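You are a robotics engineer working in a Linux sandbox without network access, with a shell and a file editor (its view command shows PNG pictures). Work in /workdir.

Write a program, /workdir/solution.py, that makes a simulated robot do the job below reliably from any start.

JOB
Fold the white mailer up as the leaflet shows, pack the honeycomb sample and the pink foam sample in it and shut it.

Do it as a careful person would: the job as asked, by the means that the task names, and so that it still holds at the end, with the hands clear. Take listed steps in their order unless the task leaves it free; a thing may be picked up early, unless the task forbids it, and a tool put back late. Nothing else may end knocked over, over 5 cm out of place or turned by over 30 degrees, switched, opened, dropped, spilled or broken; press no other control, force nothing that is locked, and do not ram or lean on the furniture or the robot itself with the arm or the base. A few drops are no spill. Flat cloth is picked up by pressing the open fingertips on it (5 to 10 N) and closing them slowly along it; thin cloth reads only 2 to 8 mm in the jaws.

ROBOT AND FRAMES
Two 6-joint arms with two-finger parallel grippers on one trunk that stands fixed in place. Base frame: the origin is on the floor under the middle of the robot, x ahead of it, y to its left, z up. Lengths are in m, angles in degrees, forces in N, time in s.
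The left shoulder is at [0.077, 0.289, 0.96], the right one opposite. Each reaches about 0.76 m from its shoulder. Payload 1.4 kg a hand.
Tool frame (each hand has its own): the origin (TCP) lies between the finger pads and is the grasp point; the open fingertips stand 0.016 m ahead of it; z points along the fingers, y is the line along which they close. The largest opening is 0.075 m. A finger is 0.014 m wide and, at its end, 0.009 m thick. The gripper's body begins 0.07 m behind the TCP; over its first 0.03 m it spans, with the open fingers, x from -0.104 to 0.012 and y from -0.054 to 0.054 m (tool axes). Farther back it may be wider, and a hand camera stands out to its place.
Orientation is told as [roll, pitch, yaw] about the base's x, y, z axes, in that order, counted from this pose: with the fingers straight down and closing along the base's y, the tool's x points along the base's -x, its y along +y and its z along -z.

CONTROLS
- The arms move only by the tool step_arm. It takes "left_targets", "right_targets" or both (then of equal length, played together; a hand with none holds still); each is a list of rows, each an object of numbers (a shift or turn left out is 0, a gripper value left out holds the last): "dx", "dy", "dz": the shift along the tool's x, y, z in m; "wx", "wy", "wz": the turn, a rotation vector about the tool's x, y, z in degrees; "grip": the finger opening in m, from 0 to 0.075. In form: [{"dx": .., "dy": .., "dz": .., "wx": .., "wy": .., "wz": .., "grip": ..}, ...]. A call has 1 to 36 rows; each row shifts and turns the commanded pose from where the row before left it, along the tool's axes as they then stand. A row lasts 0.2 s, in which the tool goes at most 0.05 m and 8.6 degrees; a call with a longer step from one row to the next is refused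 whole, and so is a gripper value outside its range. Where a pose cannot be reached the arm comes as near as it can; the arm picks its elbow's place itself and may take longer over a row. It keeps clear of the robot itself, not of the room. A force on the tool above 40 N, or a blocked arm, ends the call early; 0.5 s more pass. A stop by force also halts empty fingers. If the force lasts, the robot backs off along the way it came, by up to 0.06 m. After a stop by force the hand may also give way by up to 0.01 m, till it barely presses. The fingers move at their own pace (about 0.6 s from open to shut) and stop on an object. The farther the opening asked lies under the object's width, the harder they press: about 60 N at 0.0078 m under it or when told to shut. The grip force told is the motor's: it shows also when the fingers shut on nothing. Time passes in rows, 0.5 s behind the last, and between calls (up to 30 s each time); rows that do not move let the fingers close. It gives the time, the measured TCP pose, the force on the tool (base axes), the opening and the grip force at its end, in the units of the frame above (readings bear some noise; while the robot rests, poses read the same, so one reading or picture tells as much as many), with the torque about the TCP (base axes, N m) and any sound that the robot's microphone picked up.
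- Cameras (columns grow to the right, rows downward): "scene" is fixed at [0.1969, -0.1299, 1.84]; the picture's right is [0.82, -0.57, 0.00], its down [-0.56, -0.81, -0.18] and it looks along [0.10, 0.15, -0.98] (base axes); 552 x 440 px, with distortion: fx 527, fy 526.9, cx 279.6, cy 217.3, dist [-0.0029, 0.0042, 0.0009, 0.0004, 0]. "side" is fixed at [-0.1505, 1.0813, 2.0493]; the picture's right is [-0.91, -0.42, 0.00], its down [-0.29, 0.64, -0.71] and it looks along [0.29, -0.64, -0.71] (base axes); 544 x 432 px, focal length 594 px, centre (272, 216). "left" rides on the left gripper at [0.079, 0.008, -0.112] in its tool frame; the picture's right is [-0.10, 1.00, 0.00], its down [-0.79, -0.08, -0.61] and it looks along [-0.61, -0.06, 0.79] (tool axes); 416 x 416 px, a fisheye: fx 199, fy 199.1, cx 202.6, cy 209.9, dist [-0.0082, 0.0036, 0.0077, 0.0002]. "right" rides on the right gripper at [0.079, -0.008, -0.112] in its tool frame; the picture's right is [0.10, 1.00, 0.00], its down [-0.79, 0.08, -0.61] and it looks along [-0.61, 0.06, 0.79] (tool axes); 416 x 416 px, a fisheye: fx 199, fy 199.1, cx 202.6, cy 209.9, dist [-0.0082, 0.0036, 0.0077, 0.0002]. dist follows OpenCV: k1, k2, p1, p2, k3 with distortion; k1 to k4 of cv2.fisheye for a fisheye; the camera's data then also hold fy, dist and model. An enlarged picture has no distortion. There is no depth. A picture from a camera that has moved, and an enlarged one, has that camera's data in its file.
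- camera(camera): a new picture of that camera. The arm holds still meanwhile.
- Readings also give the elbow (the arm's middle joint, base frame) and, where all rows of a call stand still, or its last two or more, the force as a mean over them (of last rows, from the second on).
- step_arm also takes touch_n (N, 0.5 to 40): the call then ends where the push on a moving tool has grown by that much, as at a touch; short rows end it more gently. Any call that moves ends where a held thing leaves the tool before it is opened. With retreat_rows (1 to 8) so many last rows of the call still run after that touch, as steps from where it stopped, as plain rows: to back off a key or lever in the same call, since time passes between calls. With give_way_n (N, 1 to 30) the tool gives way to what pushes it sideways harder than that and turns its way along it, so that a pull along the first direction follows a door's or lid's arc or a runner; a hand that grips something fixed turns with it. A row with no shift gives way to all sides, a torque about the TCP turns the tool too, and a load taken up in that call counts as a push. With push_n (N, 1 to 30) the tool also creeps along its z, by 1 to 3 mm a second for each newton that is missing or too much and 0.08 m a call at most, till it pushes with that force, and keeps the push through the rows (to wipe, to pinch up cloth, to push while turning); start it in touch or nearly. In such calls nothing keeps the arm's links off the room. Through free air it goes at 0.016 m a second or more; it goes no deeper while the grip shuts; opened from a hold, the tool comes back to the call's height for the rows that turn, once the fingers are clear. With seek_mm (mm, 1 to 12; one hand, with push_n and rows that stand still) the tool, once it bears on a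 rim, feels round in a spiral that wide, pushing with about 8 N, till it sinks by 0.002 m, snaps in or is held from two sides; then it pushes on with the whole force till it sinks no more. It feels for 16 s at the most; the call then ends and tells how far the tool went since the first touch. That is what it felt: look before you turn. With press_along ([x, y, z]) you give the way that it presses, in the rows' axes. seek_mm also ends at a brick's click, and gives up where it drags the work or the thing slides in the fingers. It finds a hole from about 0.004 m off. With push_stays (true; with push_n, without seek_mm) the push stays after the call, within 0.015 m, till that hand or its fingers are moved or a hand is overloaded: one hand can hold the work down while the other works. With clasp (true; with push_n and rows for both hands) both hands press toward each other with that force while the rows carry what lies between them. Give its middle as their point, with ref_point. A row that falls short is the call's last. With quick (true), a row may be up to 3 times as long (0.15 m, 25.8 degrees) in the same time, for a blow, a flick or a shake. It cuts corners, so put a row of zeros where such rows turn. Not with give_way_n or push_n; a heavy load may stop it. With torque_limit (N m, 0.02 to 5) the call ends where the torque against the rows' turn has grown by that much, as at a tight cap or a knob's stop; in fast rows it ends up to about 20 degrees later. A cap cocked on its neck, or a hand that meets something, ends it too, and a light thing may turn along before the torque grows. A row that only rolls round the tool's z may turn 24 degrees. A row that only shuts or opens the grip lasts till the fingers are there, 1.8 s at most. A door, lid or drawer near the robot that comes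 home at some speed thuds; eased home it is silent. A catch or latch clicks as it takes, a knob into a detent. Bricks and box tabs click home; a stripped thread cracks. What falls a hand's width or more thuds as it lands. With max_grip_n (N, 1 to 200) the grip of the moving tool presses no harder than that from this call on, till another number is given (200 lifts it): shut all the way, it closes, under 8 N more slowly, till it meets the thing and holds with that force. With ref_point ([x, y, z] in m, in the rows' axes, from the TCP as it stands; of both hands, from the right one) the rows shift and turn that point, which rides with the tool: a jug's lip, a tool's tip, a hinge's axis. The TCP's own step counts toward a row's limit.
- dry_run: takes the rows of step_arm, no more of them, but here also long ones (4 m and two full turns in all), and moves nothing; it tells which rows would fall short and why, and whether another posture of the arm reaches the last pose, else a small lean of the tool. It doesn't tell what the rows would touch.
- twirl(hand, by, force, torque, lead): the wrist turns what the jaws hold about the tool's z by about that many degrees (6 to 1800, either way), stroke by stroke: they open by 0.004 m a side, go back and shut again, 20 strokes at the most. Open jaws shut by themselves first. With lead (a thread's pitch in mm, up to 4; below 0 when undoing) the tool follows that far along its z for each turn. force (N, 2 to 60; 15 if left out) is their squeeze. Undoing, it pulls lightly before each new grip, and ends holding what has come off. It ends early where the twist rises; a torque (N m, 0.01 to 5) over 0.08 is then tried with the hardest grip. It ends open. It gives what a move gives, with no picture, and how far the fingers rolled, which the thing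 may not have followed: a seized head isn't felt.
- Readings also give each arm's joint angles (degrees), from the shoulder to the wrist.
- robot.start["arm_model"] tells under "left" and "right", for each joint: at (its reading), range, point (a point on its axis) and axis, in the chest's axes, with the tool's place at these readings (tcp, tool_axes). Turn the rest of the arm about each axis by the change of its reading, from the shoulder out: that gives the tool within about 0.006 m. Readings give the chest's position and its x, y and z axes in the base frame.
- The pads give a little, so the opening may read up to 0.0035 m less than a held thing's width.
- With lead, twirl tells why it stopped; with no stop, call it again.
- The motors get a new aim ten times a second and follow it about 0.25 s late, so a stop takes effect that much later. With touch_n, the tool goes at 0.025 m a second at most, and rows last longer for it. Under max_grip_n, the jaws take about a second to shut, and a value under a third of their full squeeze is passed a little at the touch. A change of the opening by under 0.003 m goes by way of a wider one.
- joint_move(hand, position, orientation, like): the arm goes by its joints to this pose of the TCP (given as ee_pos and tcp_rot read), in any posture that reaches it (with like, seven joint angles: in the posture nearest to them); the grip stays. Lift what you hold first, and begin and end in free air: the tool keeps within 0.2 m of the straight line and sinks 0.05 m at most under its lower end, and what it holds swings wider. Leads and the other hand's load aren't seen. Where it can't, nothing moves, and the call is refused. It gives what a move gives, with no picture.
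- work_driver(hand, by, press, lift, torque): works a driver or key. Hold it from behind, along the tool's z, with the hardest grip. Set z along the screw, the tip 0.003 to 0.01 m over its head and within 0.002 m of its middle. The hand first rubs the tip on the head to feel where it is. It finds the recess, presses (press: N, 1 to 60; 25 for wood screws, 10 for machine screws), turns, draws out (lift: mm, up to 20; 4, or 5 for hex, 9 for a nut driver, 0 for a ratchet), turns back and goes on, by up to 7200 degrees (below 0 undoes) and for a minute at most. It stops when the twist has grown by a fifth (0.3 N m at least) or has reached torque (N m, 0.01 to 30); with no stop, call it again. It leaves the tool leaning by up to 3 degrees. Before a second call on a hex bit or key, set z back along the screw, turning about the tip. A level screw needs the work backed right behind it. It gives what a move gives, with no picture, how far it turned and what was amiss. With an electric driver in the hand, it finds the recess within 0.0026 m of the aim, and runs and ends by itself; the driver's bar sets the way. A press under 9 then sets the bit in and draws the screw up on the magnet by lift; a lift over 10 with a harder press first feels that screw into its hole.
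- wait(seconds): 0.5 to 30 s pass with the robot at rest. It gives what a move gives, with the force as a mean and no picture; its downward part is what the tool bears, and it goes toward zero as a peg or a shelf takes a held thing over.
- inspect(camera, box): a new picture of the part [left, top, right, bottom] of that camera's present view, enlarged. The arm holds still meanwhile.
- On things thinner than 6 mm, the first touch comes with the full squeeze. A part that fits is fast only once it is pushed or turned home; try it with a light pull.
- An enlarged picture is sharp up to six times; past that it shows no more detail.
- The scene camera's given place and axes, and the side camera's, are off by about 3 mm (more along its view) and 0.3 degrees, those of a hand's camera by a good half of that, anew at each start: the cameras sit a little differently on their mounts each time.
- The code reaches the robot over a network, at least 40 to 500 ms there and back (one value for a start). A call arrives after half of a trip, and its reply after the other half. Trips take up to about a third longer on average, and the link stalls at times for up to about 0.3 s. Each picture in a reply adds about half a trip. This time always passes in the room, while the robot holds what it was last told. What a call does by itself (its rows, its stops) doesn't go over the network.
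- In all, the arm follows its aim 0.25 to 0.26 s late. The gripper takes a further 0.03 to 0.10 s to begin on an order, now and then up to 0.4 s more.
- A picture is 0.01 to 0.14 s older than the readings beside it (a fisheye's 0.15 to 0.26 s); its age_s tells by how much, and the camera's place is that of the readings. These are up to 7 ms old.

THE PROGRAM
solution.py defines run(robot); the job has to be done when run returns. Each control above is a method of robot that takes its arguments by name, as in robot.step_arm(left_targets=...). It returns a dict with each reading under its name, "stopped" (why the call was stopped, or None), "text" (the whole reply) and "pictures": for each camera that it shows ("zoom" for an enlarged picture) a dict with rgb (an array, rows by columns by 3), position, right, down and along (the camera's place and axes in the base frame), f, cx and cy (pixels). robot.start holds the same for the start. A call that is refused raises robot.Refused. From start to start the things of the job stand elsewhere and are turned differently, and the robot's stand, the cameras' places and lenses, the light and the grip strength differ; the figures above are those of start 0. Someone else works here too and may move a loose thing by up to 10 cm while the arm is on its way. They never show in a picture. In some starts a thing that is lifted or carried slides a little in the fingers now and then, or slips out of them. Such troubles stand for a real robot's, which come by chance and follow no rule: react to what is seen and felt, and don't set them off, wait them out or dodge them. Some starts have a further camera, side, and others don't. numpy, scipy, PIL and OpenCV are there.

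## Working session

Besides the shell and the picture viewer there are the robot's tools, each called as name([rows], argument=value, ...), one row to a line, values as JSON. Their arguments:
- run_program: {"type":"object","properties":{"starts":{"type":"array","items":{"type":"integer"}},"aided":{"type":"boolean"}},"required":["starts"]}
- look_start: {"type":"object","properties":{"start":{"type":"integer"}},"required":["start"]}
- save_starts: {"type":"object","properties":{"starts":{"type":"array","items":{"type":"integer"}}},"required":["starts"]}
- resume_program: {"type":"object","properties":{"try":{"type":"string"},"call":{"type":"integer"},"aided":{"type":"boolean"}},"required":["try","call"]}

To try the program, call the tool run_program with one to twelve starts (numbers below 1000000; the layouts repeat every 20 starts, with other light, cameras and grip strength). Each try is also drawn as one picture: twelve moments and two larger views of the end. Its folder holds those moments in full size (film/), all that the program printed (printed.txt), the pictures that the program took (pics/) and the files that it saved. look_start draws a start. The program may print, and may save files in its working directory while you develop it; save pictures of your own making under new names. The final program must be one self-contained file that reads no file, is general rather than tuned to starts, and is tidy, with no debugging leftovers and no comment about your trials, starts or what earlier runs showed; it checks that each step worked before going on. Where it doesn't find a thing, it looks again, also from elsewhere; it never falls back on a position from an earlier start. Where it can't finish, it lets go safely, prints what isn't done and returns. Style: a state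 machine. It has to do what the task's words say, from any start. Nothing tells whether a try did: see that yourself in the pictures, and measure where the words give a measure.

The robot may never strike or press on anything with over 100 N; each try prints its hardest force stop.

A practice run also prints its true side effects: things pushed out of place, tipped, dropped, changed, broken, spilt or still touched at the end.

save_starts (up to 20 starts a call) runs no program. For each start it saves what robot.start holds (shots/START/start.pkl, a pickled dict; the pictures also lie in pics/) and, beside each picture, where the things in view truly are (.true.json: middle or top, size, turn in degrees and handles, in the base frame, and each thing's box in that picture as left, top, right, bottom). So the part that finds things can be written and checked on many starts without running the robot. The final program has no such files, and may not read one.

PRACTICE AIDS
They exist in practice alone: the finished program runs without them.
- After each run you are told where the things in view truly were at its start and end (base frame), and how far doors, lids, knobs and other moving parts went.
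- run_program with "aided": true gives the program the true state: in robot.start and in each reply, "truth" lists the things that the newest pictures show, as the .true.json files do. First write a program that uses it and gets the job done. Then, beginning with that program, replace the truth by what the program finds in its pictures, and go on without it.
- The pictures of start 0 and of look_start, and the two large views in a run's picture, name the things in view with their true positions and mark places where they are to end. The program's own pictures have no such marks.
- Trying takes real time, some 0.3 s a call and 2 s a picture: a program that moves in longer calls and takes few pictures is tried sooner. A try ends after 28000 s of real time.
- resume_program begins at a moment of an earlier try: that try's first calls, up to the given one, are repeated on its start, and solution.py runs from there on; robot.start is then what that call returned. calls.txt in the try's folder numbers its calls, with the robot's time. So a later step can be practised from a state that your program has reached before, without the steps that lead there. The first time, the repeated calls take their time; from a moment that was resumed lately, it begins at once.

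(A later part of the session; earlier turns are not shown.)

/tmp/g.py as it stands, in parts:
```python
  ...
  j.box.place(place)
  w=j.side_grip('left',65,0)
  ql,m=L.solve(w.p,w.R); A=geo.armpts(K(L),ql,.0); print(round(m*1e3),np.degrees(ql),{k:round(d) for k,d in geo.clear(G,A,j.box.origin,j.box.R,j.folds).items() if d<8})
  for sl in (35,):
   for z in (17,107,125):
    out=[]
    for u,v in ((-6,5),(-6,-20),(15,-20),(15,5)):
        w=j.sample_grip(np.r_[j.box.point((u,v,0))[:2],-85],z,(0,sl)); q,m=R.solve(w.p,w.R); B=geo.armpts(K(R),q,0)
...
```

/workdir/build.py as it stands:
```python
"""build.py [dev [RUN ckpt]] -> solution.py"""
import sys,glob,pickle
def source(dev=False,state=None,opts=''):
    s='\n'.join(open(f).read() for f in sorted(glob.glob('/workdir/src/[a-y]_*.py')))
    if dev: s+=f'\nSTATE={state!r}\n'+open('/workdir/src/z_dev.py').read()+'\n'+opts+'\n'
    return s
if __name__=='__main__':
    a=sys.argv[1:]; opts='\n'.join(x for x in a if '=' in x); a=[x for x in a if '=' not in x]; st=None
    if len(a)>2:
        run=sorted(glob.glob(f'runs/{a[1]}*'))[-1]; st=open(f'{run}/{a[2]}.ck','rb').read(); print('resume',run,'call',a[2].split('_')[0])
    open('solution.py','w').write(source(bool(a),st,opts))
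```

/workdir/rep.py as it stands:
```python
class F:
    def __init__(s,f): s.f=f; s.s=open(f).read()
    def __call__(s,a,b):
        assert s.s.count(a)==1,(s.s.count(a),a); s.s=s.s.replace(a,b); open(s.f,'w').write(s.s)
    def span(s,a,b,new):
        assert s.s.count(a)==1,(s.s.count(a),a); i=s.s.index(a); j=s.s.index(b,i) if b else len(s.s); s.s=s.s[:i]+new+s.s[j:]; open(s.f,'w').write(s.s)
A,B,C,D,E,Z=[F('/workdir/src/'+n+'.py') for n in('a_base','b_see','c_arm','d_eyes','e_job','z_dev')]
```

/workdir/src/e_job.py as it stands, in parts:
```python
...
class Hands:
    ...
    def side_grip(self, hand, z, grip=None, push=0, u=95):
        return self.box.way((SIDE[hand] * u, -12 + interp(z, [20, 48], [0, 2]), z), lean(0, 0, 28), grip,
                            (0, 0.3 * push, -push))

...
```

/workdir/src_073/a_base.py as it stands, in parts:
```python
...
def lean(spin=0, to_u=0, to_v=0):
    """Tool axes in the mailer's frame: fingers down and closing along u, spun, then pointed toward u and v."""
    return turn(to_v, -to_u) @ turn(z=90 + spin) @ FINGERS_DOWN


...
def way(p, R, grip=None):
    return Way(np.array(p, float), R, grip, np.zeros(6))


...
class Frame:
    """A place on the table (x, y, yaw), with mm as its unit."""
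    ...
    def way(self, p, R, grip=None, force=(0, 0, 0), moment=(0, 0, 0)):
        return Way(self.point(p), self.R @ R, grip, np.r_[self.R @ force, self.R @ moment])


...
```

```bash
cd /workdir && cat > /tmp/p.py <<'E'
from rep import *
E("wall, sample = self.side_grip('left', 65, 0), Frame(pose)","wall, sample = self.box.way((-92, -12, 67), lean(0, 25, 28), 0), Frame(pose)")
E
python /tmp/p.py
sed -i "s/w=j.side_grip('left',65,0)/w=j.box.way((-92,-12,67),lean(0,25,28),0)/; s/for sl in (35,)/for sl in (40,)/; s/((-6,5),(-6,-20),(15,-20),(15,5))/((-6,5),(-6,-20))/" /tmp/g.py; python /tmp/g.py | tr -s ' \n' ' '; python build.py dev 076_start218 361_fold_side_right "STOP='fold_tuck'" "OFF={'honeycomb':(-38,0,0,0),'foam':(37,0,0,0)}"
```

```text
0 [ 8. 5.1 147.2 -7. 72.8 18.2] {('f', 'left_outer'): 2, ('f', 'left_top'): 1, ('f', 'left_inner'): 2} 40 17 (-6, 5, 0, (58, 'body', 'body'), {('wrist', 'tuck'): 5}) (-6, -20, 0, (58, 'body', 'body'), {}) 40 107 (-6, 5, 0, (81, 'shank', 'f'), {}) (-6, -20, 0, (81, 'body', 'shank'), {}) 40 125 (-6, 5, 0, (83, 'body', 'shank'), {}) (-6, -20, 0, (77, 'body', 'f'), {}) 0 [ 2.8 4.7 147.3 -5.2 70. 13.7] {('f', 'left_outer'): 1, ('f', 'left_top'): 1, ('f', 'left_inner'): 2} 40 17 (-6, 5, 0, (58, 'body', 'body'), {('wrist', 'tuck'): 6}) (-6, -20, 0, (58, 'body', 'body'), {}) 40 107 (-6, 5, 0, (81, 'shank', 'f'), {}) (-6, -20, 0, (81, 'body', 'shank'), {}) 40 125 (-6, 5, 0, (83, 'body', 'shank'), {}) (-6, -20, 0, (77, 'body', 'f'), {}) resume runs/076_start218 call 361
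```

resume_program(try="076_start218", call=361, aided=true)

```text
start 218: the program ran to its end; ended at 1128 s after 112 calls; force stops 0; side effects: none; picture: runs/081_start218/film.png
truly, at the start (base frame, m): white mailer middle [0.456, 0.037, 0.741], turned -74.0 degrees; honeycomb sample middle [0.381, -0.276, 0.749], turned -162.0 degrees; white mailer inside top [0.46, 0.038, 0.743], turned -74.0 degrees; pink foam sample middle [0.539, -0.329, 0.748], turned -54.0 degrees; white mailer left inner wall middle [0.404, 0.223, 0.741], turned to -0.0 degrees (shut 90.0, open 0.0); white mailer left wall top middle [0.413, 0.192, 0.741], turned to -0.0 degrees (shut 90.0, open 0.0); white mailer left outer wall middle [0.421, 0.16, 0.741], turned to -0.0 degrees (shut 90.0, open 0.0); white mailer left front ear middle [0.348, 0.128, 0.741], turned to -0.0 degrees (shut 90.0, open 0.0); white mailer left back ear middle [0.501, 0.171, 0.741], turned to 0.0 degrees (shut 90.0, open 0.0); white mailer left lid wing middle [0.581, 0.185, 0.741], turned to 0.0 degrees (shut 90.0, open 0.0); glue pot middle [0.696, -0.65, 1.009], turned 90.0 degrees
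truly, at the end (base frame, m): white mailer middle [0.39, 0.098, 0.741], turned -84.0 degrees; honeycomb sample middle [0.391, 0.136, 0.752], turned -83.0 degrees; white mailer inside top [0.394, 0.099, 0.743], turned -84.0 degrees; pink foam sample middle [0.4, 0.069, 0.765], turned 96.0 degrees; white mailer right lid wing middle [0.457, -0.004, 0.851], turned to -0.1 degrees (shut 90.0, open 0.0); white mailer left lid wing middle [0.433, 0.212, 0.851], turned to -0.1 degrees (shut 90.0, open 0.0); white mailer right wall top middle [0.401, 0.003, 0.801], turned to 81.9 degrees (shut 90.0, open 0.0); white mailer left wall top middle [0.38, 0.193, 0.801], turned to 82.7 degrees (shut 90.0, open 0.0); white mailer right outer wall middle [0.401, 0.0, 0.771], turned to 89.6 degrees (shut 90.0, open 0.0); white mailer left outer wall middle [0.379, 0.196, 0.771], turned to 89.5 degrees (shut 90.0, open 0.0); white mailer right inner wall middle [0.401, 0.007, 0.773], turned to 97.3 degrees (shut 90.0, open 0.0); white mailer left inner wall middle [0.38, 0.189, 0.773], turned to 96.6 degrees (shut 90.0, open 0.0); white mailer lid middle [0.445, 0.104, 0.85], turned to -0.3 degrees (shut 90.0, open 0.0); white mailer tuck flap middle [0.448, 0.105, 0.926], turned to 0.8 degrees (shut 90.0, open 0.0); white mailer front wall middle [0.338, 0.092, 0.771], turned to 88.3 degrees (shut 90.0, open 0.0); white mailer back wall middle [0.443, 0.104, 0.771], turned to 88.1 degrees (shut 90.0, open 0.0)
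truly, parts that move: white mailer left inner wall turns from 90 (shut) to 0 (open) degrees: -0 at the start, -0 to 96.8 on the way, 96.6 at the end; white mailer left wall top turns from 90 (shut) to 0 (open) degrees: -0 at the start, -0 to 82.7 on the way, 82.7 at the end; white mailer left outer wall turns from 90 (shut) to 0 (open) degrees: -0 at the start, -0 to 90.2 on the way, 89.5 at the end; white mailer left front ear turns from 90 (shut) to 0 (open) degrees: -0 at the start, -0 to 89.4 on the way, 89.4 at the end; white mailer left back ear turns from 90 (shut) to 0 (open) degrees: 0 at the start, 0 to 89.4 on the way, 89.4 at the end; white mailer left lid wing turns from 90 (shut) to 0 (open) degrees: 0 at the start, -0.1 to 0 on the way, -0.1 at the end; white mailer right lid wing turns from 90 (shut) to 0 (open) degrees: -0.1 at the start, -0.1 to -0.1 on the way, -0.1 at the end; white mailer right wall top turns from 90 (shut) to 0 (open) degrees: 81.8 at the start, 81.8 to 81.9 on the way, 81.9 at the end
END fold_tuck {}
```

```bash
cd /workdir && W=190 ./lg '081*' check_packed | grep -vE "track|ERR|home|let_go|pinch|hold_front|find_sample|check_packed r"; tail -3 runs/081*/log.txt | cut -c1-250; grep -E "slide_inside" runs/081*/log.txt | tail -1
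```

```text
===== 405 check_packed honeycomb t=996
   search [0.386, 0.127, -82.784] 0.47 hone [-0.7  9.1 -1.2] 0.752 0
   search [0.386, 0.1, -84.784] 0.61 hone [-0.2 36.   0.8] 0.752 0
415 LOOK [385.  100.  -84.5] fr=88 ba=88
===== 415 pack foam t=1009
   search [0.267, 0.073, 80.556] 0.2 hone [ 118.6   63.  -164.6] 0.752 0
   search [0.534, -0.329, -53.889] 0.67 pink [ 0.7  1.2 -0.1] 0.748 0
421 carry r[441 110 115] e[-1 3 0] r0 f0 g74.5/0 W5 fr=88 ba=88 | [-0.6 -0.4] 0.0
422 carry r[442 106 48] e[0 -1 -2] r1 f0 g74.5/0 W2 fr=88 ba=88 | [-0.6 -0.4] 0.0
   search [0.533, -0.328, -54.556] 0.66 pink [ 2.  -0.2  0.5] 0.748 0
424 carry r[440 104 26] e[0 -3 -4] r1 f0 g74.5/0 W2 fr=88 ba=88 | [-0.6 -0.4] 0.0
427 carry r[441 106 4] e[1 0 -1] r0 f0 g74.5/0 W2 fr=88 ba=88 | [-0.6 -0.4] 0.0
429 carry r[441 109 42] e[0 2 2] r1 f0 g52.9/13 W2 fr=88 ba=88 | [-0.6 -0.4] 0.0
431 carry r[228 -39 99] e[1 1 -1] r0 f0 g52.9/13 W3 fr=88 ba=88 | [-0.6 -0.4] 0.0
432 carry r[37 -7 98] e[0 2 2] r1 f0 g52.9/13 W3 fr=88 ba=88 | [-0.6 -0.4] 0.0
434 carry r[37 2 28] e[0 -3 -1] r0 f0 g52.9/13 W2 fr=88 ba=88 | [-0.6 -0.4] 0.0
437 carry r[37 -7 96] e[0 2 0] r0 f0 g63.5/0 W2 fr=88 ba=88 | [0.6 1.2] 0.8
===== 437 check_packed foam t=1061
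   search [0.395, 0.069, -82.486] 0.61 pink [  0.9  -6.4 178.5] 0.764 15
   search [0.386, 0.098, -83.597] 0.64 hone [ 0.4 36.6  0.6] 0.752 0
447 LOOK [386.5  99.  -83.7] fr=88 ba=88
448 press l[-93 -15 71] e[-1 -3 -2] r1 f0 g0.0/39 W1 fr=88 ba=88 | [-0.5 -0.1] 0.0
449 press l[-95 -17 64] e[-3 -5 -3] r2 f10 g0.0/39 W11 fr=88 ba=88 | [-0.4 -0.2] -0.0
450 slide_inside r[171 -41 109] e[1 -1 -1] r1 f0 g0.1/39 W4 fr=88 ba=88 | [-0.4 -0.2] -0.0
451 slide r[13 6 133] e[-2 1 1] r0 f0 g0.1/38 W4 fr=88 ba=88 | [-0.4 -0.2] -0.0
452 press r[15 3 43] e[0 -2 -4] r1 f0 g0.1/39 W2 fr=88 ba=88 | [-0.4 -0.2] -0.0
453 press r[17 2 39] e[2 -3 -3] r1 f5 g0.1/39 W8 fr=88 ba=88 | [-0.4 -0.2] -0.0
454 slide r[3 3 41] e[-1 -2 -1] r1 f6 g0.1/39 W8 fr=88 ba=88 | [-0.4 -0.2] -0.0
455 slide r[2 6 134] e[-2 3 3] r1 f0 g0.1/39 W2 fr=88 ba=88 | [-0.4 -0.2] -0.0
456 slide_inside r[171 -39 109] e[1 1 -1] r0 f0 g0.1/38 W5 fr=88 ba=88 | [-0.5 -0.2] -0.0
457 unpress l[-91 -7 102] e[1 5 5] r1 f0 g0.0/38 W2 fr=88 ba=88 | [0.2 -0.1] 0.1
   search [0.387, 0.098, -83.483] 0.65 pink [  9.8 -28.4 179.5] 0.765 16
462 LOOK [387.1  98.5 -83.7] fr=88 ba=88
===== 462 check_packed foam t=1106
   search [0.396, 0.074, -83.65] 0.63 pink [  0.2  -4.  179.6] 0.765 16
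   search [0.387, 0.098, -83.473] 0.64 pink [  9.6 -28.3 179.5] 0.765 16
473 LOOK [387.2  98.3 -83.6] fr=88 ba=88
   track 0.024 0.72
  ERR [ 0.7 -0.4 -0. ] 
473 LOOK [387.2  98.3 -83.6] fr=88 ba=88 LFE=88 LBE=88 LO=90 LT=82 LI=98 RFE=88 RBE=88 RO=90 RT=82 RI=98
456 slide_inside r[171 -39 109] e[1 1 -1] r0 f0 g0.1/38 W5 LI=97 LT=83 LO=90 LFE=89 LBE=89 RFE=89 fr=88 RO=90 RT=82 RI=97 RBE=89 ba=88 | [-0.5 -0.2] -0.0
```

```bash
cd /workdir && cat > /tmp/p.py <<'E'
from rep import *
E("np.abs(u).max() < 80 and","np.abs(u).max() < 74 and")
E("np.clip(0, -70 - u.min(), 70 - u.max())","np.clip(0, -62 - u.min(), 62 - u.max())")
E
python /tmp/p.py; python build.py dev 076_start218 361_fold_side_right "OFF={'honeycomb':(-38,0,0,0),'foam':(0,-20,10,32)}"
```

```text
resume runs/076_start218 call 361
```

resume_program(try="076_start218", call=361, aided=true)

```text
start 218: the program ran to its end; ended at 1839 s after 439 calls; force stops 0; side effects: none; picture: runs/082_start218/film.png
truly, at the start (base frame, m): white mailer middle [0.456, 0.037, 0.741], turned -74.0 degrees; honeycomb sample middle [0.381, -0.276, 0.749], turned -162.0 degrees; white mailer inside top [0.46, 0.038, 0.743], turned -74.0 degrees; pink foam sample middle [0.539, -0.329, 0.748], turned -54.0 degrees; white mailer left inner wall middle [0.404, 0.223, 0.741], turned to -0.0 degrees (shut 90.0, open 0.0); white mailer left wall top middle [0.413, 0.192, 0.741], turned to -0.0 degrees (shut 90.0, open 0.0); white mailer left outer wall middle [0.421, 0.16, 0.741], turned to -0.0 degrees (shut 90.0, open 0.0); white mailer left front ear middle [0.348, 0.128, 0.741], turned to -0.0 degrees (shut 90.0, open 0.0); white mailer left back ear middle [0.501, 0.171, 0.741], turned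 to 0.0 degrees (shut 90.0, open 0.0); white mailer left lid wing middle [0.581, 0.185, 0.741], turned to 0.0 degrees (shut 90.0, open 0.0); glue pot middle [0.696, -0.65, 1.009], turned 90.0 degrees
truly, at the end (base frame, m): white mailer middle [0.393, 0.112, 0.741], turned -84.0 degrees; honeycomb sample middle [0.409, 0.141, 0.752], turned -84.0 degrees; pink foam sample middle [0.406, 0.102, 0.769], turned 98.0 degrees; white mailer right wall top middle [0.402, 0.017, 0.801], turned to 82.4 degrees (shut 90.0, open 0.0); white mailer left wall top middle [0.383, 0.207, 0.801], turned to 85.0 degrees (shut 90.0, open 0.0); white mailer right outer wall middle [0.402, 0.014, 0.771], turned to 89.6 degrees (shut 90.0, open 0.0); white mailer right lid wing middle [0.4, 0.027, 0.783], turned to 95.9 degrees (shut 90.0, open 0.0); white mailer left outer wall middle [0.383, 0.21, 0.771], turned to 89.5 degrees (shut 90.0, open 0.0); white mailer right inner wall middle [0.402, 0.021, 0.773], turned to 96.8 degrees (shut 90.0, open 0.0); white mailer left inner wall middle [0.384, 0.203, 0.772], turned to 94.3 degrees (shut 90.0, open 0.0); white mailer left lid wing middle [0.385, 0.187, 0.786], turned to 121.4 degrees (shut 90.0, open 0.0); white mailer lid middle [0.394, 0.112, 0.804], turned to 85.1 degrees (shut 90.0, open 0.0); white mailer tuck flap middle [0.344, 0.107, 0.782], turned to 93.9 degrees (shut 90.0, open 0.0); white mailer front wall middle [0.341, 0.107, 0.771], turned to 89.1 degrees (shut 90.0, open 0.0); white mailer back wall middle [0.444, 0.117, 0.771], turned to 90.4 degrees (shut 90.0, open 0.0)
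truly, parts that move: white mailer left inner wall turns from 90 (shut) to 0 (open) degrees: -0 at the start, -0 to 96.8 on the way, 94.3 at the end; white mailer left wall top turns from 90 (shut) to 0 (open) degrees: -0 at the start, -0 to 85.3 on the way, 85 at the end; white mailer left outer wall turns from 90 (shut) to 0 (open) degrees: -0 at the start, -0 to 90.4 on the way, 89.5 at the end; white mailer left front ear turns from 90 (shut) to 0 (open) degrees: -0 at the start, -0 to 89.5 on the way, 89.5 at the end; white mailer left back ear turns from 90 (shut) to 0 (open) degrees: 0 at the start, 0 to 89.5 on the way, 89.4 at the end; white mailer left lid wing turns from 90 (shut) to 0 (open) degrees: 0 at the start, -0.1 to 157.7 on the way, 121.4 at the end; white mailer right lid wing turns from 90 (shut) to 0 (open) degrees: -0.1 at the start, -7.3 to 160.4 on the way, 95.9 at the end; white mailer right wall top turns from 90 (shut) to 0 (open) degrees: 81.8 at the start, 81.8 to 82.4 on the way, 82.4 at the end
END None {'check_packed honeycomb': 5, 'shut_lid': 3}
```

```bash
cd /workdir && W=190 ./lg '082*' check_packed fold_tuck | grep -vE "track|ERR|home|let_go|pinch|hold_front|find_sample|check_packed r"; tail -3 runs/082*/log.txt | cut -c1-250; grep -E "TROUBLE|!" runs/082*/log.txt | cut -c1-160
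```

```text
===== 403 check_packed honeycomb t=993
   search [0.385, 0.129, -83.189] 0.48 hone [-0.8  8.   0.2] 0.752 0
   search [0.384, 0.1, -84.344] 0.61 hone [-0.1 36.9  1.3] 0.752 0
413 LOOK [383.6 100.5 -84.2] fr=88 ba=88
414 press l[-92 -15 71] e[0 -3 -2] r1 f0 g0.0/38 W2 fr=89 ba=88 | [-0.6 -0.3] -0.0
415 press l[-95 -18 64] e[-3 -6 -3] r2 f10 g0.0/38 W11 fr=89 ba=88 | [-0.4 -0.3] -0.0
416 slide_inside r[171 -40 109] e[1 0 -1] r1 f0 g0.1/43 W4 fr=89 ba=88 | [-0.5 -0.3] -0.0
417 slide r[10 6 115] e[0 1 0] r0 f0 g0.1/43 W4 fr=89 ba=88 | [-0.5 -0.3] -0.0
418 press r[11 2 27] e[1 -3 -4] r1 f0 g0.1/43 W2 fr=89 ba=88 li=-2 | [-0.5 -0.3] -0.0
419 press r[14 1 20] e[4 -4 -5] r2 f5 g0.1/43 W7 fr=89 ba=88 li=-2 | [-0.5 -0.3] -0.0
420 slide r[42 -7 6] e[16 -12 -19] r5 f6 g0.1/43 W6 fr=89 ba=88 li=-2 | [-0.5 -0.3] -0.0
421 slide r[40 -5 98] e[-2 2 2] r1 f0 g0.1/43 W2 fr=89 ba=88 | [-0.5 -0.3] -0.0
422 slide_inside r[170 -39 108] e[0 1 -2] r0 f0 g0.1/43 W4 fr=89 ba=88 | [-0.4 -0.3] -0.0
423 unpress l[-90 -8 101] e[2 4 4] r1 f0 g0.0/39 W1 fr=89 ba=88 | [0.3 0. ] -0.0
   search [0.384, 0.1, -84.204] 0.65 hone [ 0.8 37.1  1.2] 0.752 0
428 LOOK [384.1  99.9 -84.3] fr=88 ba=87
===== 428 check_packed honeycomb t=1037
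   search [0.384, 0.137, -82.948] 0.49 hone [ 0.9 -0.3 -0.1] 0.752 0
   search [0.383, 0.099, -84.281] 0.66 hone [ 2.1 37.8  1.3] 0.752 0
439 LOOK [384.1  99.8 -84.2] fr=88 ba=87
440 press l[-92 -15 72] e[0 -3 -1] r0 f0 g0.0/38 W2 fr=89 ba=88 | [-0.4 -0.4] -0.0
441 press l[-95 -18 64] e[-3 -6 -3] r2 f10 g0.0/38 W11 fr=89 ba=88 | [-0.4 -0.4] -0.1
442 slide_inside r[170 -40 108] e[0 0 -2] r0 f0 g0.1/43 W2 fr=89 ba=88 | [-0.4 -0.4] -0.1
443 slide r[0 5 114] e[-1 0 0] r0 f0 g0.1/43 W5 fr=89 ba=88 | [-0.3 -0.3] -0.1
444 press r[1 3 27] e[0 -2 -4] r1 f0 g0.1/43 W1 fr=89 ba=88 | [-0.3 -0.3] -0.1
445 press r[3 1 23] e[2 -3 -2] r1 f5 g0.1/43 W8 fr=89 ba=88 | [-0.3 -0.3] -0.1
446 slide r[43 -10 6] e[17 -14 -19] r6 f6 g0.1/43 W4 fr=89 ba=88 li=-2 | [-0.1 -0.2] -0.0
447 slide r[41 -8 98] e[-2 2 2] r1 f0 g0.1/43 W2 fr=89 ba=88 | [-0.2 -0.2] -0.0
448 slide_inside r[169 -40 110] e[-1 1 0] r0 f0 g0.1/43 W3 fr=89 ba=88 | [-0.2 -0.2] -0.0
449 unpress l[-91 -7 102] e[1 5 5] r1 f0 g0.0/38 W2 fr=89 ba=88 | [0.5 0.2] 0.0
   search [0.384, 0.098, -84.207] 0.66 hone [ 1.2 39.3  1.2] 0.752 0
454 LOOK [384.7  99.  -84.2] fr=88 ba=87
===== 454 check_packed honeycomb t=1089
   search [0.386, 0.138, -82.915] 0.49 hone [-0.3 -0.5 -0.1] 0.752 0
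   search [0.384, 0.099, -84.07] 0.65 hone [ 1.1 39.2  1.1] 0.752 0
465 LOOK [384.9  98.9 -84.3] fr=88 ba=87
466 press l[-93 -13 71] e[-1 -1 -2] r0 f0 g0.0/38 W1 fr=89 ba=88 | [-0.4 -0.5] 0.1
467 press l[-95 -17 64] e[-3 -5 -3] r2 f10 g0.0/38 W11 fr=89 ba=88 | [-0.4 -0.5] 0.1
468 slide_inside r[171 -41 108] e[1 0 -2] r1 f0 g0.0/29 W3 fr=89 ba=88 | [-0.4 -0.5] 0.1
469 slide r[-1 5 114] e[0 0 -1] r0 f0 g0.0/29 W4 fr=89 ba=88 | [-0.5 -0.5] 0.1
470 press r[0 4 27] e[1 -2 -4] r1 f0 g0.0/29 W2 fr=89 ba=88 | [-0.5 -0.5] 0.1
471 press r[1 2 23] e[2 -3 -2] r1 f5 g0.0/29 W8 fr=89 ba=88 | [-0.5 -0.5] 0.1
472 slide r[43 -8 7] e[17 -13 -18] r6 f6 g0.0/29 W6 fr=89 ba=88 li=-2 | [-0.4 -0.5] 0.1
473 slide r[41 -6 99] e[-2 2 2] r1 f0 g0.0/29 W2 fr=89 ba=88 | [-0.3 -0.5] 0.1
474 slide_inside r[170 -39 109] e[0 1 -1] r0 f0 g0.0/29 W3 fr=89 ba=88 | [-0.3 -0.5] 0.1
475 unpress l[-91 -7 102] e[1 5 5] r1 f0 g0.0/39 W1 fr=89 ba=88 | [0.2 -0.1] -0.1
   search [0.385, 0.098, -84.08] 0.66 hone [ 1.4 40.2 -0.9] 0.752 0
480 LOOK [385.2  98.4 -84.3] fr=88 ba=87
===== 480 check_packed honeycomb t=1143
   search [0.386, 0.138, -84.936] 0.48 hone [ 0.1 -0.5 -0.1] 0.752 0
   search [0.385, 0.097, -84.092] 0.65 hone [ 1.6 40.3 -0.9] 0.752 0
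491 LOOK [385.2  98.4 -84.3] fr=88 ba=87
492 press l[-92 -15 72] e[0 -2 -1] r0 f0 g0.0/38 W2 fr=89 ba=88 | [-0.4 -0.4] -0.1
493 press l[-95 -18 64] e[-3 -6 -3] r2 f10 g0.0/38 W11 fr=89 ba=88 | [-0.3 -0.4] -0.1
494 slide_inside r[170 -41 108] e[0 -1 -2] r1 f0 g0.0/43 W3 fr=89 ba=88 | [-0.3 -0.4] -0.1
495 slide r[-3 7 116] e[-1 3 1] r0 f0 g0.0/43 W4 fr=89 ba=88 | [-0.4 -0.4] -0.1
496 press r[0 3 27] e[2 -1 -4] r1 f0 g0.0/43 W1 fr=89 ba=88 | [-0.4 -0.4] -0.1
497 press r[1 1 23] e[3 -3 -1] r1 f5 g0.0/43 W8 fr=89 ba=88 | [-0.4 -0.4] -0.1
498 slide r[43 -10 6] e[17 -14 -19] r6 f6 g0.0/43 W6 fr=89 ba=88 | [-0.4 -0.4] -0.1
499 slide r[42 -8 99] e[-1 2 3] r1 f0 g0.0/43 W2 fr=89 ba=88 | [-0.3 -0.4] -0.1
500 slide_inside r[169 -40 109] e[-1 0 -1] r0 f0 g0.0/43 W4 fr=89 ba=88 | [-0.3 -0.3] 0.0
501 unpress l[-91 -7 102] e[1 5 5] r1 f0 g0.0/38 W1 fr=89 ba=88 | [0.4 0.1] 0.0
   search [0.385, 0.097, -84.283] 0.65 hone [ 1.5 40.2  1.3] 0.752 0
506 LOOK [385.8  97.6 -84.3] fr=88 ba=87
===== 506 check_packed honeycomb t=1196
   search [0.387, 0.137, -82.936] 0.49 hone [-0.5 -0.7 -0.1] 0.752 0
   search [0.385, 0.097, -84.269] 0.65 hone [ 1.3 40.   1.2] 0.752 0
517 LOOK [385.8  97.5 -84.2] fr=88 ba=87
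===== 517 pack foam t=1218
   search [0.261, 0.034, 83.333] 0.19 hone [ 125.2  102.3 -166.4] 0.752 0
   search [0.535, -0.329, -54.444] 0.67 pink [0.1 1.2 0.4] 0.748 0
523 carry r[439 106 113] e[-1 1 -2] r1 f0 g74.9/0 W5 fr=89 ba=88 | [-0.5 -0.5] -0.0
524 carry r[439 105 49] e[-1 -1 -1] r0 f0 g74.9/0 W2 fr=89 ba=88 | [-0.5 -0.5] -0.0
   search [0.534, -0.329, -53.778] 0.64 pink [ 1.5  0.5 -0.2] 0.748 0
526 carry r[439 102 27] e[0 -2 -3] r1 f0 g74.9/0 W2 fr=89 ba=88 | [-0.5 -0.5] -0.0
529 carry r[439 104 3] e[0 -1 -2] r1 f0 g74.9/0 W2 fr=89 ba=88 | [-0.5 -0.5] -0.0
533 carry r[439 106 41] e[0 2 1] r1 f0 g53.1/12 W2 fr=89 ba=88 | [-0.5 -0.5] -0.0
536 carry r[195 -26 99] e[0 0 -1] r0 f0 g53.1/12 W2 fr=89 ba=88 | [-0.5 -0.5] -0.0
537 carry r[2 -28 96] e[0 1 0] r0 f0 g53.1/13 W5 fr=89 ba=88 | [-0.5 -0.5] -0.0
538 carry r[-2 -16 65] e[-2 -1 5] r1 f0 g53.1/13 W5 fr=89 ba=88 | [-2.1 1. ] -0.2
542 carry r[4 -27 94] e[2 2 -2] r1 f0 g63.2/0 W5 fr=89 ba=88 | [-1.2 -4.3] -1.1
===== 542 check_packed foam t=1272
   search [0.372, 0.091, -72.916] 0.47 pink [  0.1   3.4 178.9] 0.769 0
   search [0.381, 0.097, -85.494] 0.65 pink [ -8.2  -2.3 191.5] 0.769 0
552 LOOK [381.8  97.8 -85.4] fr=89 ba=87
553 press l[-92 -13 72] e[0 -1 -1] r0 f0 g0.0/38 W2 fr=89 ba=88 | [-0.6 -0.4] 0.1
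554 press l[-95 -18 64] e[-3 -6 -3] r2 f10 g0.0/38 W11 fr=89 ba=88 | [-0.7 -0.4] 0.1
555 slide_inside r[171 -41 108] e[1 -1 -2] r0 f0 g0.0/40 W4 fr=89 ba=88 | [-0.7 -0.4] 0.1
556 slide r[15 -8 133] e[0 0 1] r0 f0 g0.0/40 W5 fr=89 ba=88 | [-0.6 -0.3] 0.1
557 press r[17 -10 44] e[2 -2 -4] r1 f0 g0.0/40 W2 fr=89 ba=88 | [-0.7 -0.3] 0.1
558 press r[21 -14 35] e[6 -6 -7] r2 f5 g0.0/41 W6 fr=89 ba=88 | [-0.7 -0.3] 0.1
559 slide r[23 8 35] e[8 2 -7] r2 f6 g0.0/40 W7 fr=89 ba=88 | [-0.7 -0.3] 0.1
560 slide r[20 11 129] e[-2 2 4] r1 f0 g0.0/41 W2 fr=89 ba=88 | [-0.6 -0.3] 0.1
561 slide_inside r[171 -41 107] e[1 0 -3] r0 f0 g0.0/40 W2 fr=89 ba=88 | [-0.7 -0.3] 0.1
562 unpress l[-91 -7 101] e[1 5 4] r1 f0 g0.0/38 W3 fr=89 ba=88 | [-0.1 0.1] -0.0
   search [0.381, 0.096, -85.254] 0.66 pink [  8.9   0.8 182.2] 0.769 0
567 LOOK [382.3  97.4 -85.4] fr=88 ba=87
===== 567 check_packed foam t=1316
   search [0.391, 0.093, -83.398] 0.56 pink [ -0.3   3.6 180.4] 0.769 0
   search [0.381, 0.097, -85.576] 0.65 pink [  8.9   0.2 182.6] 0.769 0
578 LOOK [382.3  97.3 -85.4] fr=88 ba=87
===== 578 fold_tuck t=1338
  ERR [ 0.4 -0.5  0. ] LI=4 LW=-27 tu=-5
798 LOOK [389.4 112.2 -84.4] fr=89 ba=90 li=85 tu=89 LFE=88 LBE=88 LO=90 LT=82 LI=98 LW=94 RFE=88 RBE=88 RO=90 RT=82 RI=98 RW=96
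===== 798 shut_lid t=1823
   ! 601 step_ ['stopped in row 8 (right hand): the held thing left the tool; the commanded pose is now the measured one']
   ! 750 step_ ['stopped in row 5 (left hand): the held thing left the tool; the commanded pose is now the measured one']
```

```bash
cd /workdir && ls && diff -r src src_073 | head -200
```

```text
build.py
cal.pkl
cal0.py
cal1.py
cal2.py
cal3.py
cal4.py
cal5.py
col0.py
col1.py
col2.py
col3.py
dd
dry.py
dry2.py
e.py
endsheet.py
ev0.py
ev1.py
ev2.py
ev3.py
ev4.py
ev5.py
geo.py
k1.py
kin0.py
lg
lib4.py
lib_t.py
lk.py
lst.py
mk.py
model.py
off.py
old
opt.py
p1.py
p2.py
p3.py
pics
rect.py
rep.py
runs
sh2.py
sh3.py
sheet.py
shots
solution.py
solution_073.py
src
src_072
src_073
src_ctx11
src_ctx12
start0
t1.py
t2.py
t3.py
t4.py
t5.py
t6.py
t7.py
t8.py
tab.py
tk1.py
tk2.py
top.py
tv1.py
tv2.py
v
vis0.py
diff -r src/e_job.py src_073/e_job.py
331,333d330
<     def beside_mailer(self):
<         return self.box.way((170, -40, 110), lean(70, -30, 5))
< 
338,341c335,336
<         """Where the hand takes a sample up, turns it, comes over its goal and lets it go.
<         With a sample between them, the flared fingers fit only so deep between the mailer's walls."""
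<         release = max(floor, 9 + 0.4 * grasp[1]) if floor else 0
<         take, put = self.sample_grip(pose, 0, grasp), self.sample_grip(goal, release, (0, grasp[1]))
---
>         """Where the hand takes a sample up, turns it, comes over its goal and sets it down."""
>         take, put = self.sample_grip(pose, 0, grasp), self.sample_grip(goal, floor, (0, grasp[1]))
397,409d391
<     def slide_inside(self, name, pose, shift):
<         """Slides a sample within the mailer, which the left hand holds down by its side wall."""
<         wall, sample = self.box.way((-92, -12, 67), lean(0, 25, 28), 0), Frame(pose)
<         spot = sample.point((np.clip(15 - self.box.local(sample.origin)[0], -38, 38), 0, 0))
<         top = self.sample_grip(np.r_[spot[:2], self.box.pose[2]], STACK[name] + SAMPLE_HEIGHT[name] - 4, (0, 40))
<         self.press('left', wall, (0, 0, -10))
<         self.move('right', self.beside_mailer().opened(0), **BRISK)
<         self.slide(top, self.box.R @ shift / 1000)
<         self.move('right', self.beside_mailer(), **BRISK)
<         self.unpress('left', wall)
<         self.home(*HANDS)
<         self.look()
< 
686a669
>         beside = self.box.way((170, -40, 110), lean(70, -30, 5))
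688c671
<             self.move('right', self.beside_mailer(), **BRISK)
---
>             self.move('right', beside, **BRISK)
692c675,680
<         self.move('right', self.beside_mailer(), **BRISK)
---
>         u, v, _ = self.box.local(sample_rim(pose)).T
>         if score > 0.3 and (np.abs(u).max() > 80 or v.min() < -41) and self.tries < 5:
>             top = self.sample_grip(np.r_[pose[:2], goal[2]], STACK[name] + SAMPLE_HEIGHT[name] - 6, (0, 20))
>             self.slide(top.opened(0), np.r_[(goal - pose)[:2], 0])
>             return AGAIN
>         self.move('right', beside, **BRISK)
697,703c685
<         if score < 0.3:
<             return f'pack {name}'
<         u, v, _ = self.box.local(sample_rim(pose)).T
<         if (np.abs(u).max() < 74 and v.min() > -41) or self.tries > 4:
<             return NEXT
<         self.slide_inside(name, pose, [np.clip(0, -62 - u.min(), 62 - u.max()), max(-32 - v.min(), 0), 0])
<         return AGAIN
---
>         return NEXT if score > 0.3 else f'pack {name}'
diff -r src/z_dev.py src_073/z_dev.py
125,131c125
< SPLIT=(); OFF={}
< _carry=Hands.carry
< def carry(s,name,pose,goal,floor):
<     if floor and name in OFF:
<         du,dv,dyaw,dz=OFF.pop(name); goal=np.r_[Frame(goal).point((du,dv,0))[:2],goal[2]+dyaw]; floor+=dz
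<     return _carry(s,name,pose,goal,floor)
< Hands.carry=carry
---
> SPLIT=()
```

```bash
cd /workdir && sed -n 1,130p src/e_job.py
```

```text
# ---------------------------------------------------------------- the job

STEPS = {                               # the states in their order, each with the folds that it may change
    'survey': '', 'calibrate rough': '', 'make_room honeycomb': '', 'make_room foam': '', 'place_blank': '',
    'calibrate fine': '', 'lift_back': 'base back', 'tip_blank': 'base back', 'fold_front': 'base front back',
    'fold_back': 'base back',
    'fold_ears left': 'front back left_front_ear left_back_ear',
    'fold_ears right': 'front back right_front_ear right_back_ear',
    'fold_side left': 'back left_outer left_top left_inner',
    'fold_side right': 'right_outer right_top right_inner',
    'pack honeycomb': '', 'check_packed honeycomb': '', 'pack foam': '', 'check_packed foam': '',
    'fold_tuck': 'tuck', 'fold_wing right': 'tuck right_wing', 'fold_wing left': 'tuck left_wing',
    'shut_lid': 'lid tuck'}
NEXT, AGAIN = 'next', 'again'
MOST_VISITS = 7
PLACE_FOR_SIDES = 0.38, 0.19, -85       # x, y and yaw at which both arms reach all that they need to
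PLACE_FOR_PACKING = 0.38, 0.10, -85
PLACE_FOR_CLOSING = 0.375, 0.115, -85
CREASE_TIME = 12                        # s for which a fold is held so that it sets
LOOKOUTS = {'left': [(0.30, 0.42, 0.95), (0.30, 0.24, 0.98), (0.33, 0.10, 0.98)],
            'right': [(0.27, -0.17, 0.95), (0.33, -0.13, 0.99), (0.24, -0.23, 0.98)]}
SIGHTING_POSES = {                      # u, v, z, spin, to_u, to_v
    'left': [(-180, 60, 120, -40, -10, -10), (-50, 130, 50, -80, 20, 10), (-10, -10, 80, 60, 0, 30),
             (-190, -10, 120, 90, 50, 0), (-170, 10, 80, 70, 40, 30), (-30, -50, 120, 40, -10, 30),
             (-20, 130, 120, -70, -10, 10), (-80, 150, 80, -80, 60, 30)],
    'right': [(220, -30, 120, -10, -10, -10), (180, 70, 50, -10, -60, 30), (150, 130, 50, 50, -30, 30),
              (100, -50, 120, 90, 10, 20), (180, -40, 120, 90, -60, 10), (80, 10, 60, 30, 10, 30),
              (60, -20, 80, -50, -20, 30), (170, 30, 50, -60, -40, -10)]}
OPEN_BOX = {name: 88 for name in PANELS if not name.endswith(('base', 'lid', 'tuck', 'wing'))}
STACK = {'honeycomb': 2.8, 'foam': 20.8}    # height of each sample's underside in the mailer
CLOSING = [(0, 61, 0, 0.02), (3, 75, 0.06, 0.06), (7, 90, 0.14, 0.1), (12, 100, 0.28, 0.13), (19, 106, 0.32, 0.16),
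           (26, 111, 0.2, 0.17), (33, 116, 0.14, 0.18), (41, 120, 0.12, 0.18), (48, 122, 0.12, 0.18),
           (54, 122, 0.13, 0.17), (60, 121, 0.15, 0.16), (65, 118, 0.2, 0.15),
           (70, 114, 0.2, 0.14)]        # angles of the lid and the tuck, and the moments that they need


def steps_from(state):
    return list(STEPS)[list(STEPS).index(state):]


def closing_stations(lid, tuck):
    """A lid that is part of the way down is kept there till its tuck is folded under."""
    if lid < 15:
        return CLOSING
    under = min(lid, 48), 122, 0.05, 0.18
    return [*np.linspace((lid, tuck, 0, 0.02), under, 7), *(station for station in CLOSING if station[0] > under[0])]


def near(pose, place, mm, degrees):
    return norm(pose[:2] - place[:2]) < mm / 1000 and abs(pose[2] - place[2]) < degrees


def sample_rim(pose, margin=0):
    half_u, half_v = SAMPLE_HALF + margin
    return Frame(pose).point(rim_of(oblong(-half_u, half_u, -half_v, half_v), 12)[0])


def blank_covers(place, points, margin):
    spots = Frame(place).local(points)[..., :2]
    return np.any([((spots > np.min(panel.outline, 0) - margin) & (spots < np.max(panel.outline, 0) + margin)).all(-1)
                   for panel in PANELS.values()], 0)


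def brushes(mailer, path):
    """Whether the hand would touch the standing parts of a mailer along a path."""
    rims = Shape(mailer).points
    rims = rims[rims[:, 2] > TABLE + 0.03]
    for a, b in zip(path, path[1:]):
        for k in np.linspace(0, 1, 9):
            spots = (rims - a.p - k * (b.p - a.p)) @ a.R @ rot(k * rotvec(a.R.T @ b.R))
            if any(((spots > low) & (spots < high)).all(1).any() for low, high in HAND_BULK):
                return True
    return False


def table_grid(xs, ys):
    return np.array([[(x, y, TABLE) for y in ys] for x in xs])


class Hands:
    """The moves that the states share."""

    def __init__(self, robot):
        self.rig = Rig(robot)
        self.arms, self.move = self.rig.arms, self.rig.move
        self.eyes = Eyes(self.rig)
        self.box = Mailer(PLACE_FOR_SIDES)
        self.folds = self.box.folds
        self.views, self.tries, self.expected = [], 0, {}
        self.table_end = self.place_for_walls = self.place_for_packing = self.place_for_closing = None

    def look(self, **expected):
        """Measures the mailer anew; the folds that were worked on are given with the angles expected."""
        self.expected = expected | self.expected
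        self.rig.wait(0.5)
        self.eyes.measure(self.box, self.expected)
        self.expected = {}

    def home(self, *hands):
        spots = {hand: self.box.way((SIDE[hand] * 230, -10, 130), lean(0, -SIDE[hand] * 25, 5)) for hand in hands}
        self.rig.move_both({hand: [spot, spot.opened(0)] for hand, spot in spots.items()}, **BRISK)

    def press(self, hand, spot, force):
        self.move(hand, spot.raised(55), spot.raised(6), **BRISK)
        self.move(hand, spot.pressing(3), spot.pushing(self.box.R @ force), step=8)

    def unpress(self, hand, spot):
        self.move(hand, spot.pressing(3), spot.raised(2), spot.raised(30), **BRISK)

    def hold_flap(self):
        spot = self.box.way((146, 5, 6), lean(0, -35, 0), 0)
        self.press('right', spot, (0, 0, -14))
        return spot

    def fingertip(self, hand, p):
        """The shut fingers at a point, leaning as far as the reach demands."""
        direction, distance = self.arms[hand].bearing(p)
        return way(p, turn(z=direction) @ turn(y=-interp(distance, [0.3, 0.58, 0.68], [0, 35, 52])) @ FINGERS_DOWN, 0)

    def drag(self, place):
        """Slides the blank with a fingertip on each side flap."""
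        def finger(hand, pose):
            spot = SIDE[hand] * 135, interp(self.box.pose[0], [0.25, 0.4], [40, 10]), 4
            return self.fingertip(hand, Frame(pose).point(spot))
        way_left = 1.15 * (place - self.box.pose)       # the card slips a little under the fingers
        count = int(max(norm(way_left[:2]) / 0.008, abs(way_left[2]) / 3)) + 1
        poses = [self.box.pose + way_left * k / count for k in range(count + 2)]
        stations = [{hand: finger(hand, pose) for hand in HANDS} for pose in poses]
        self.rig.move_both({hand: [w.raised(66), w.raised(11)] for hand, w in stations[0].items()}, **BRISK)
        self.rig.move_both({hand: [w.raised(2), w.pressing(9)] for hand, w in stations[0].items()}, step=8)
```

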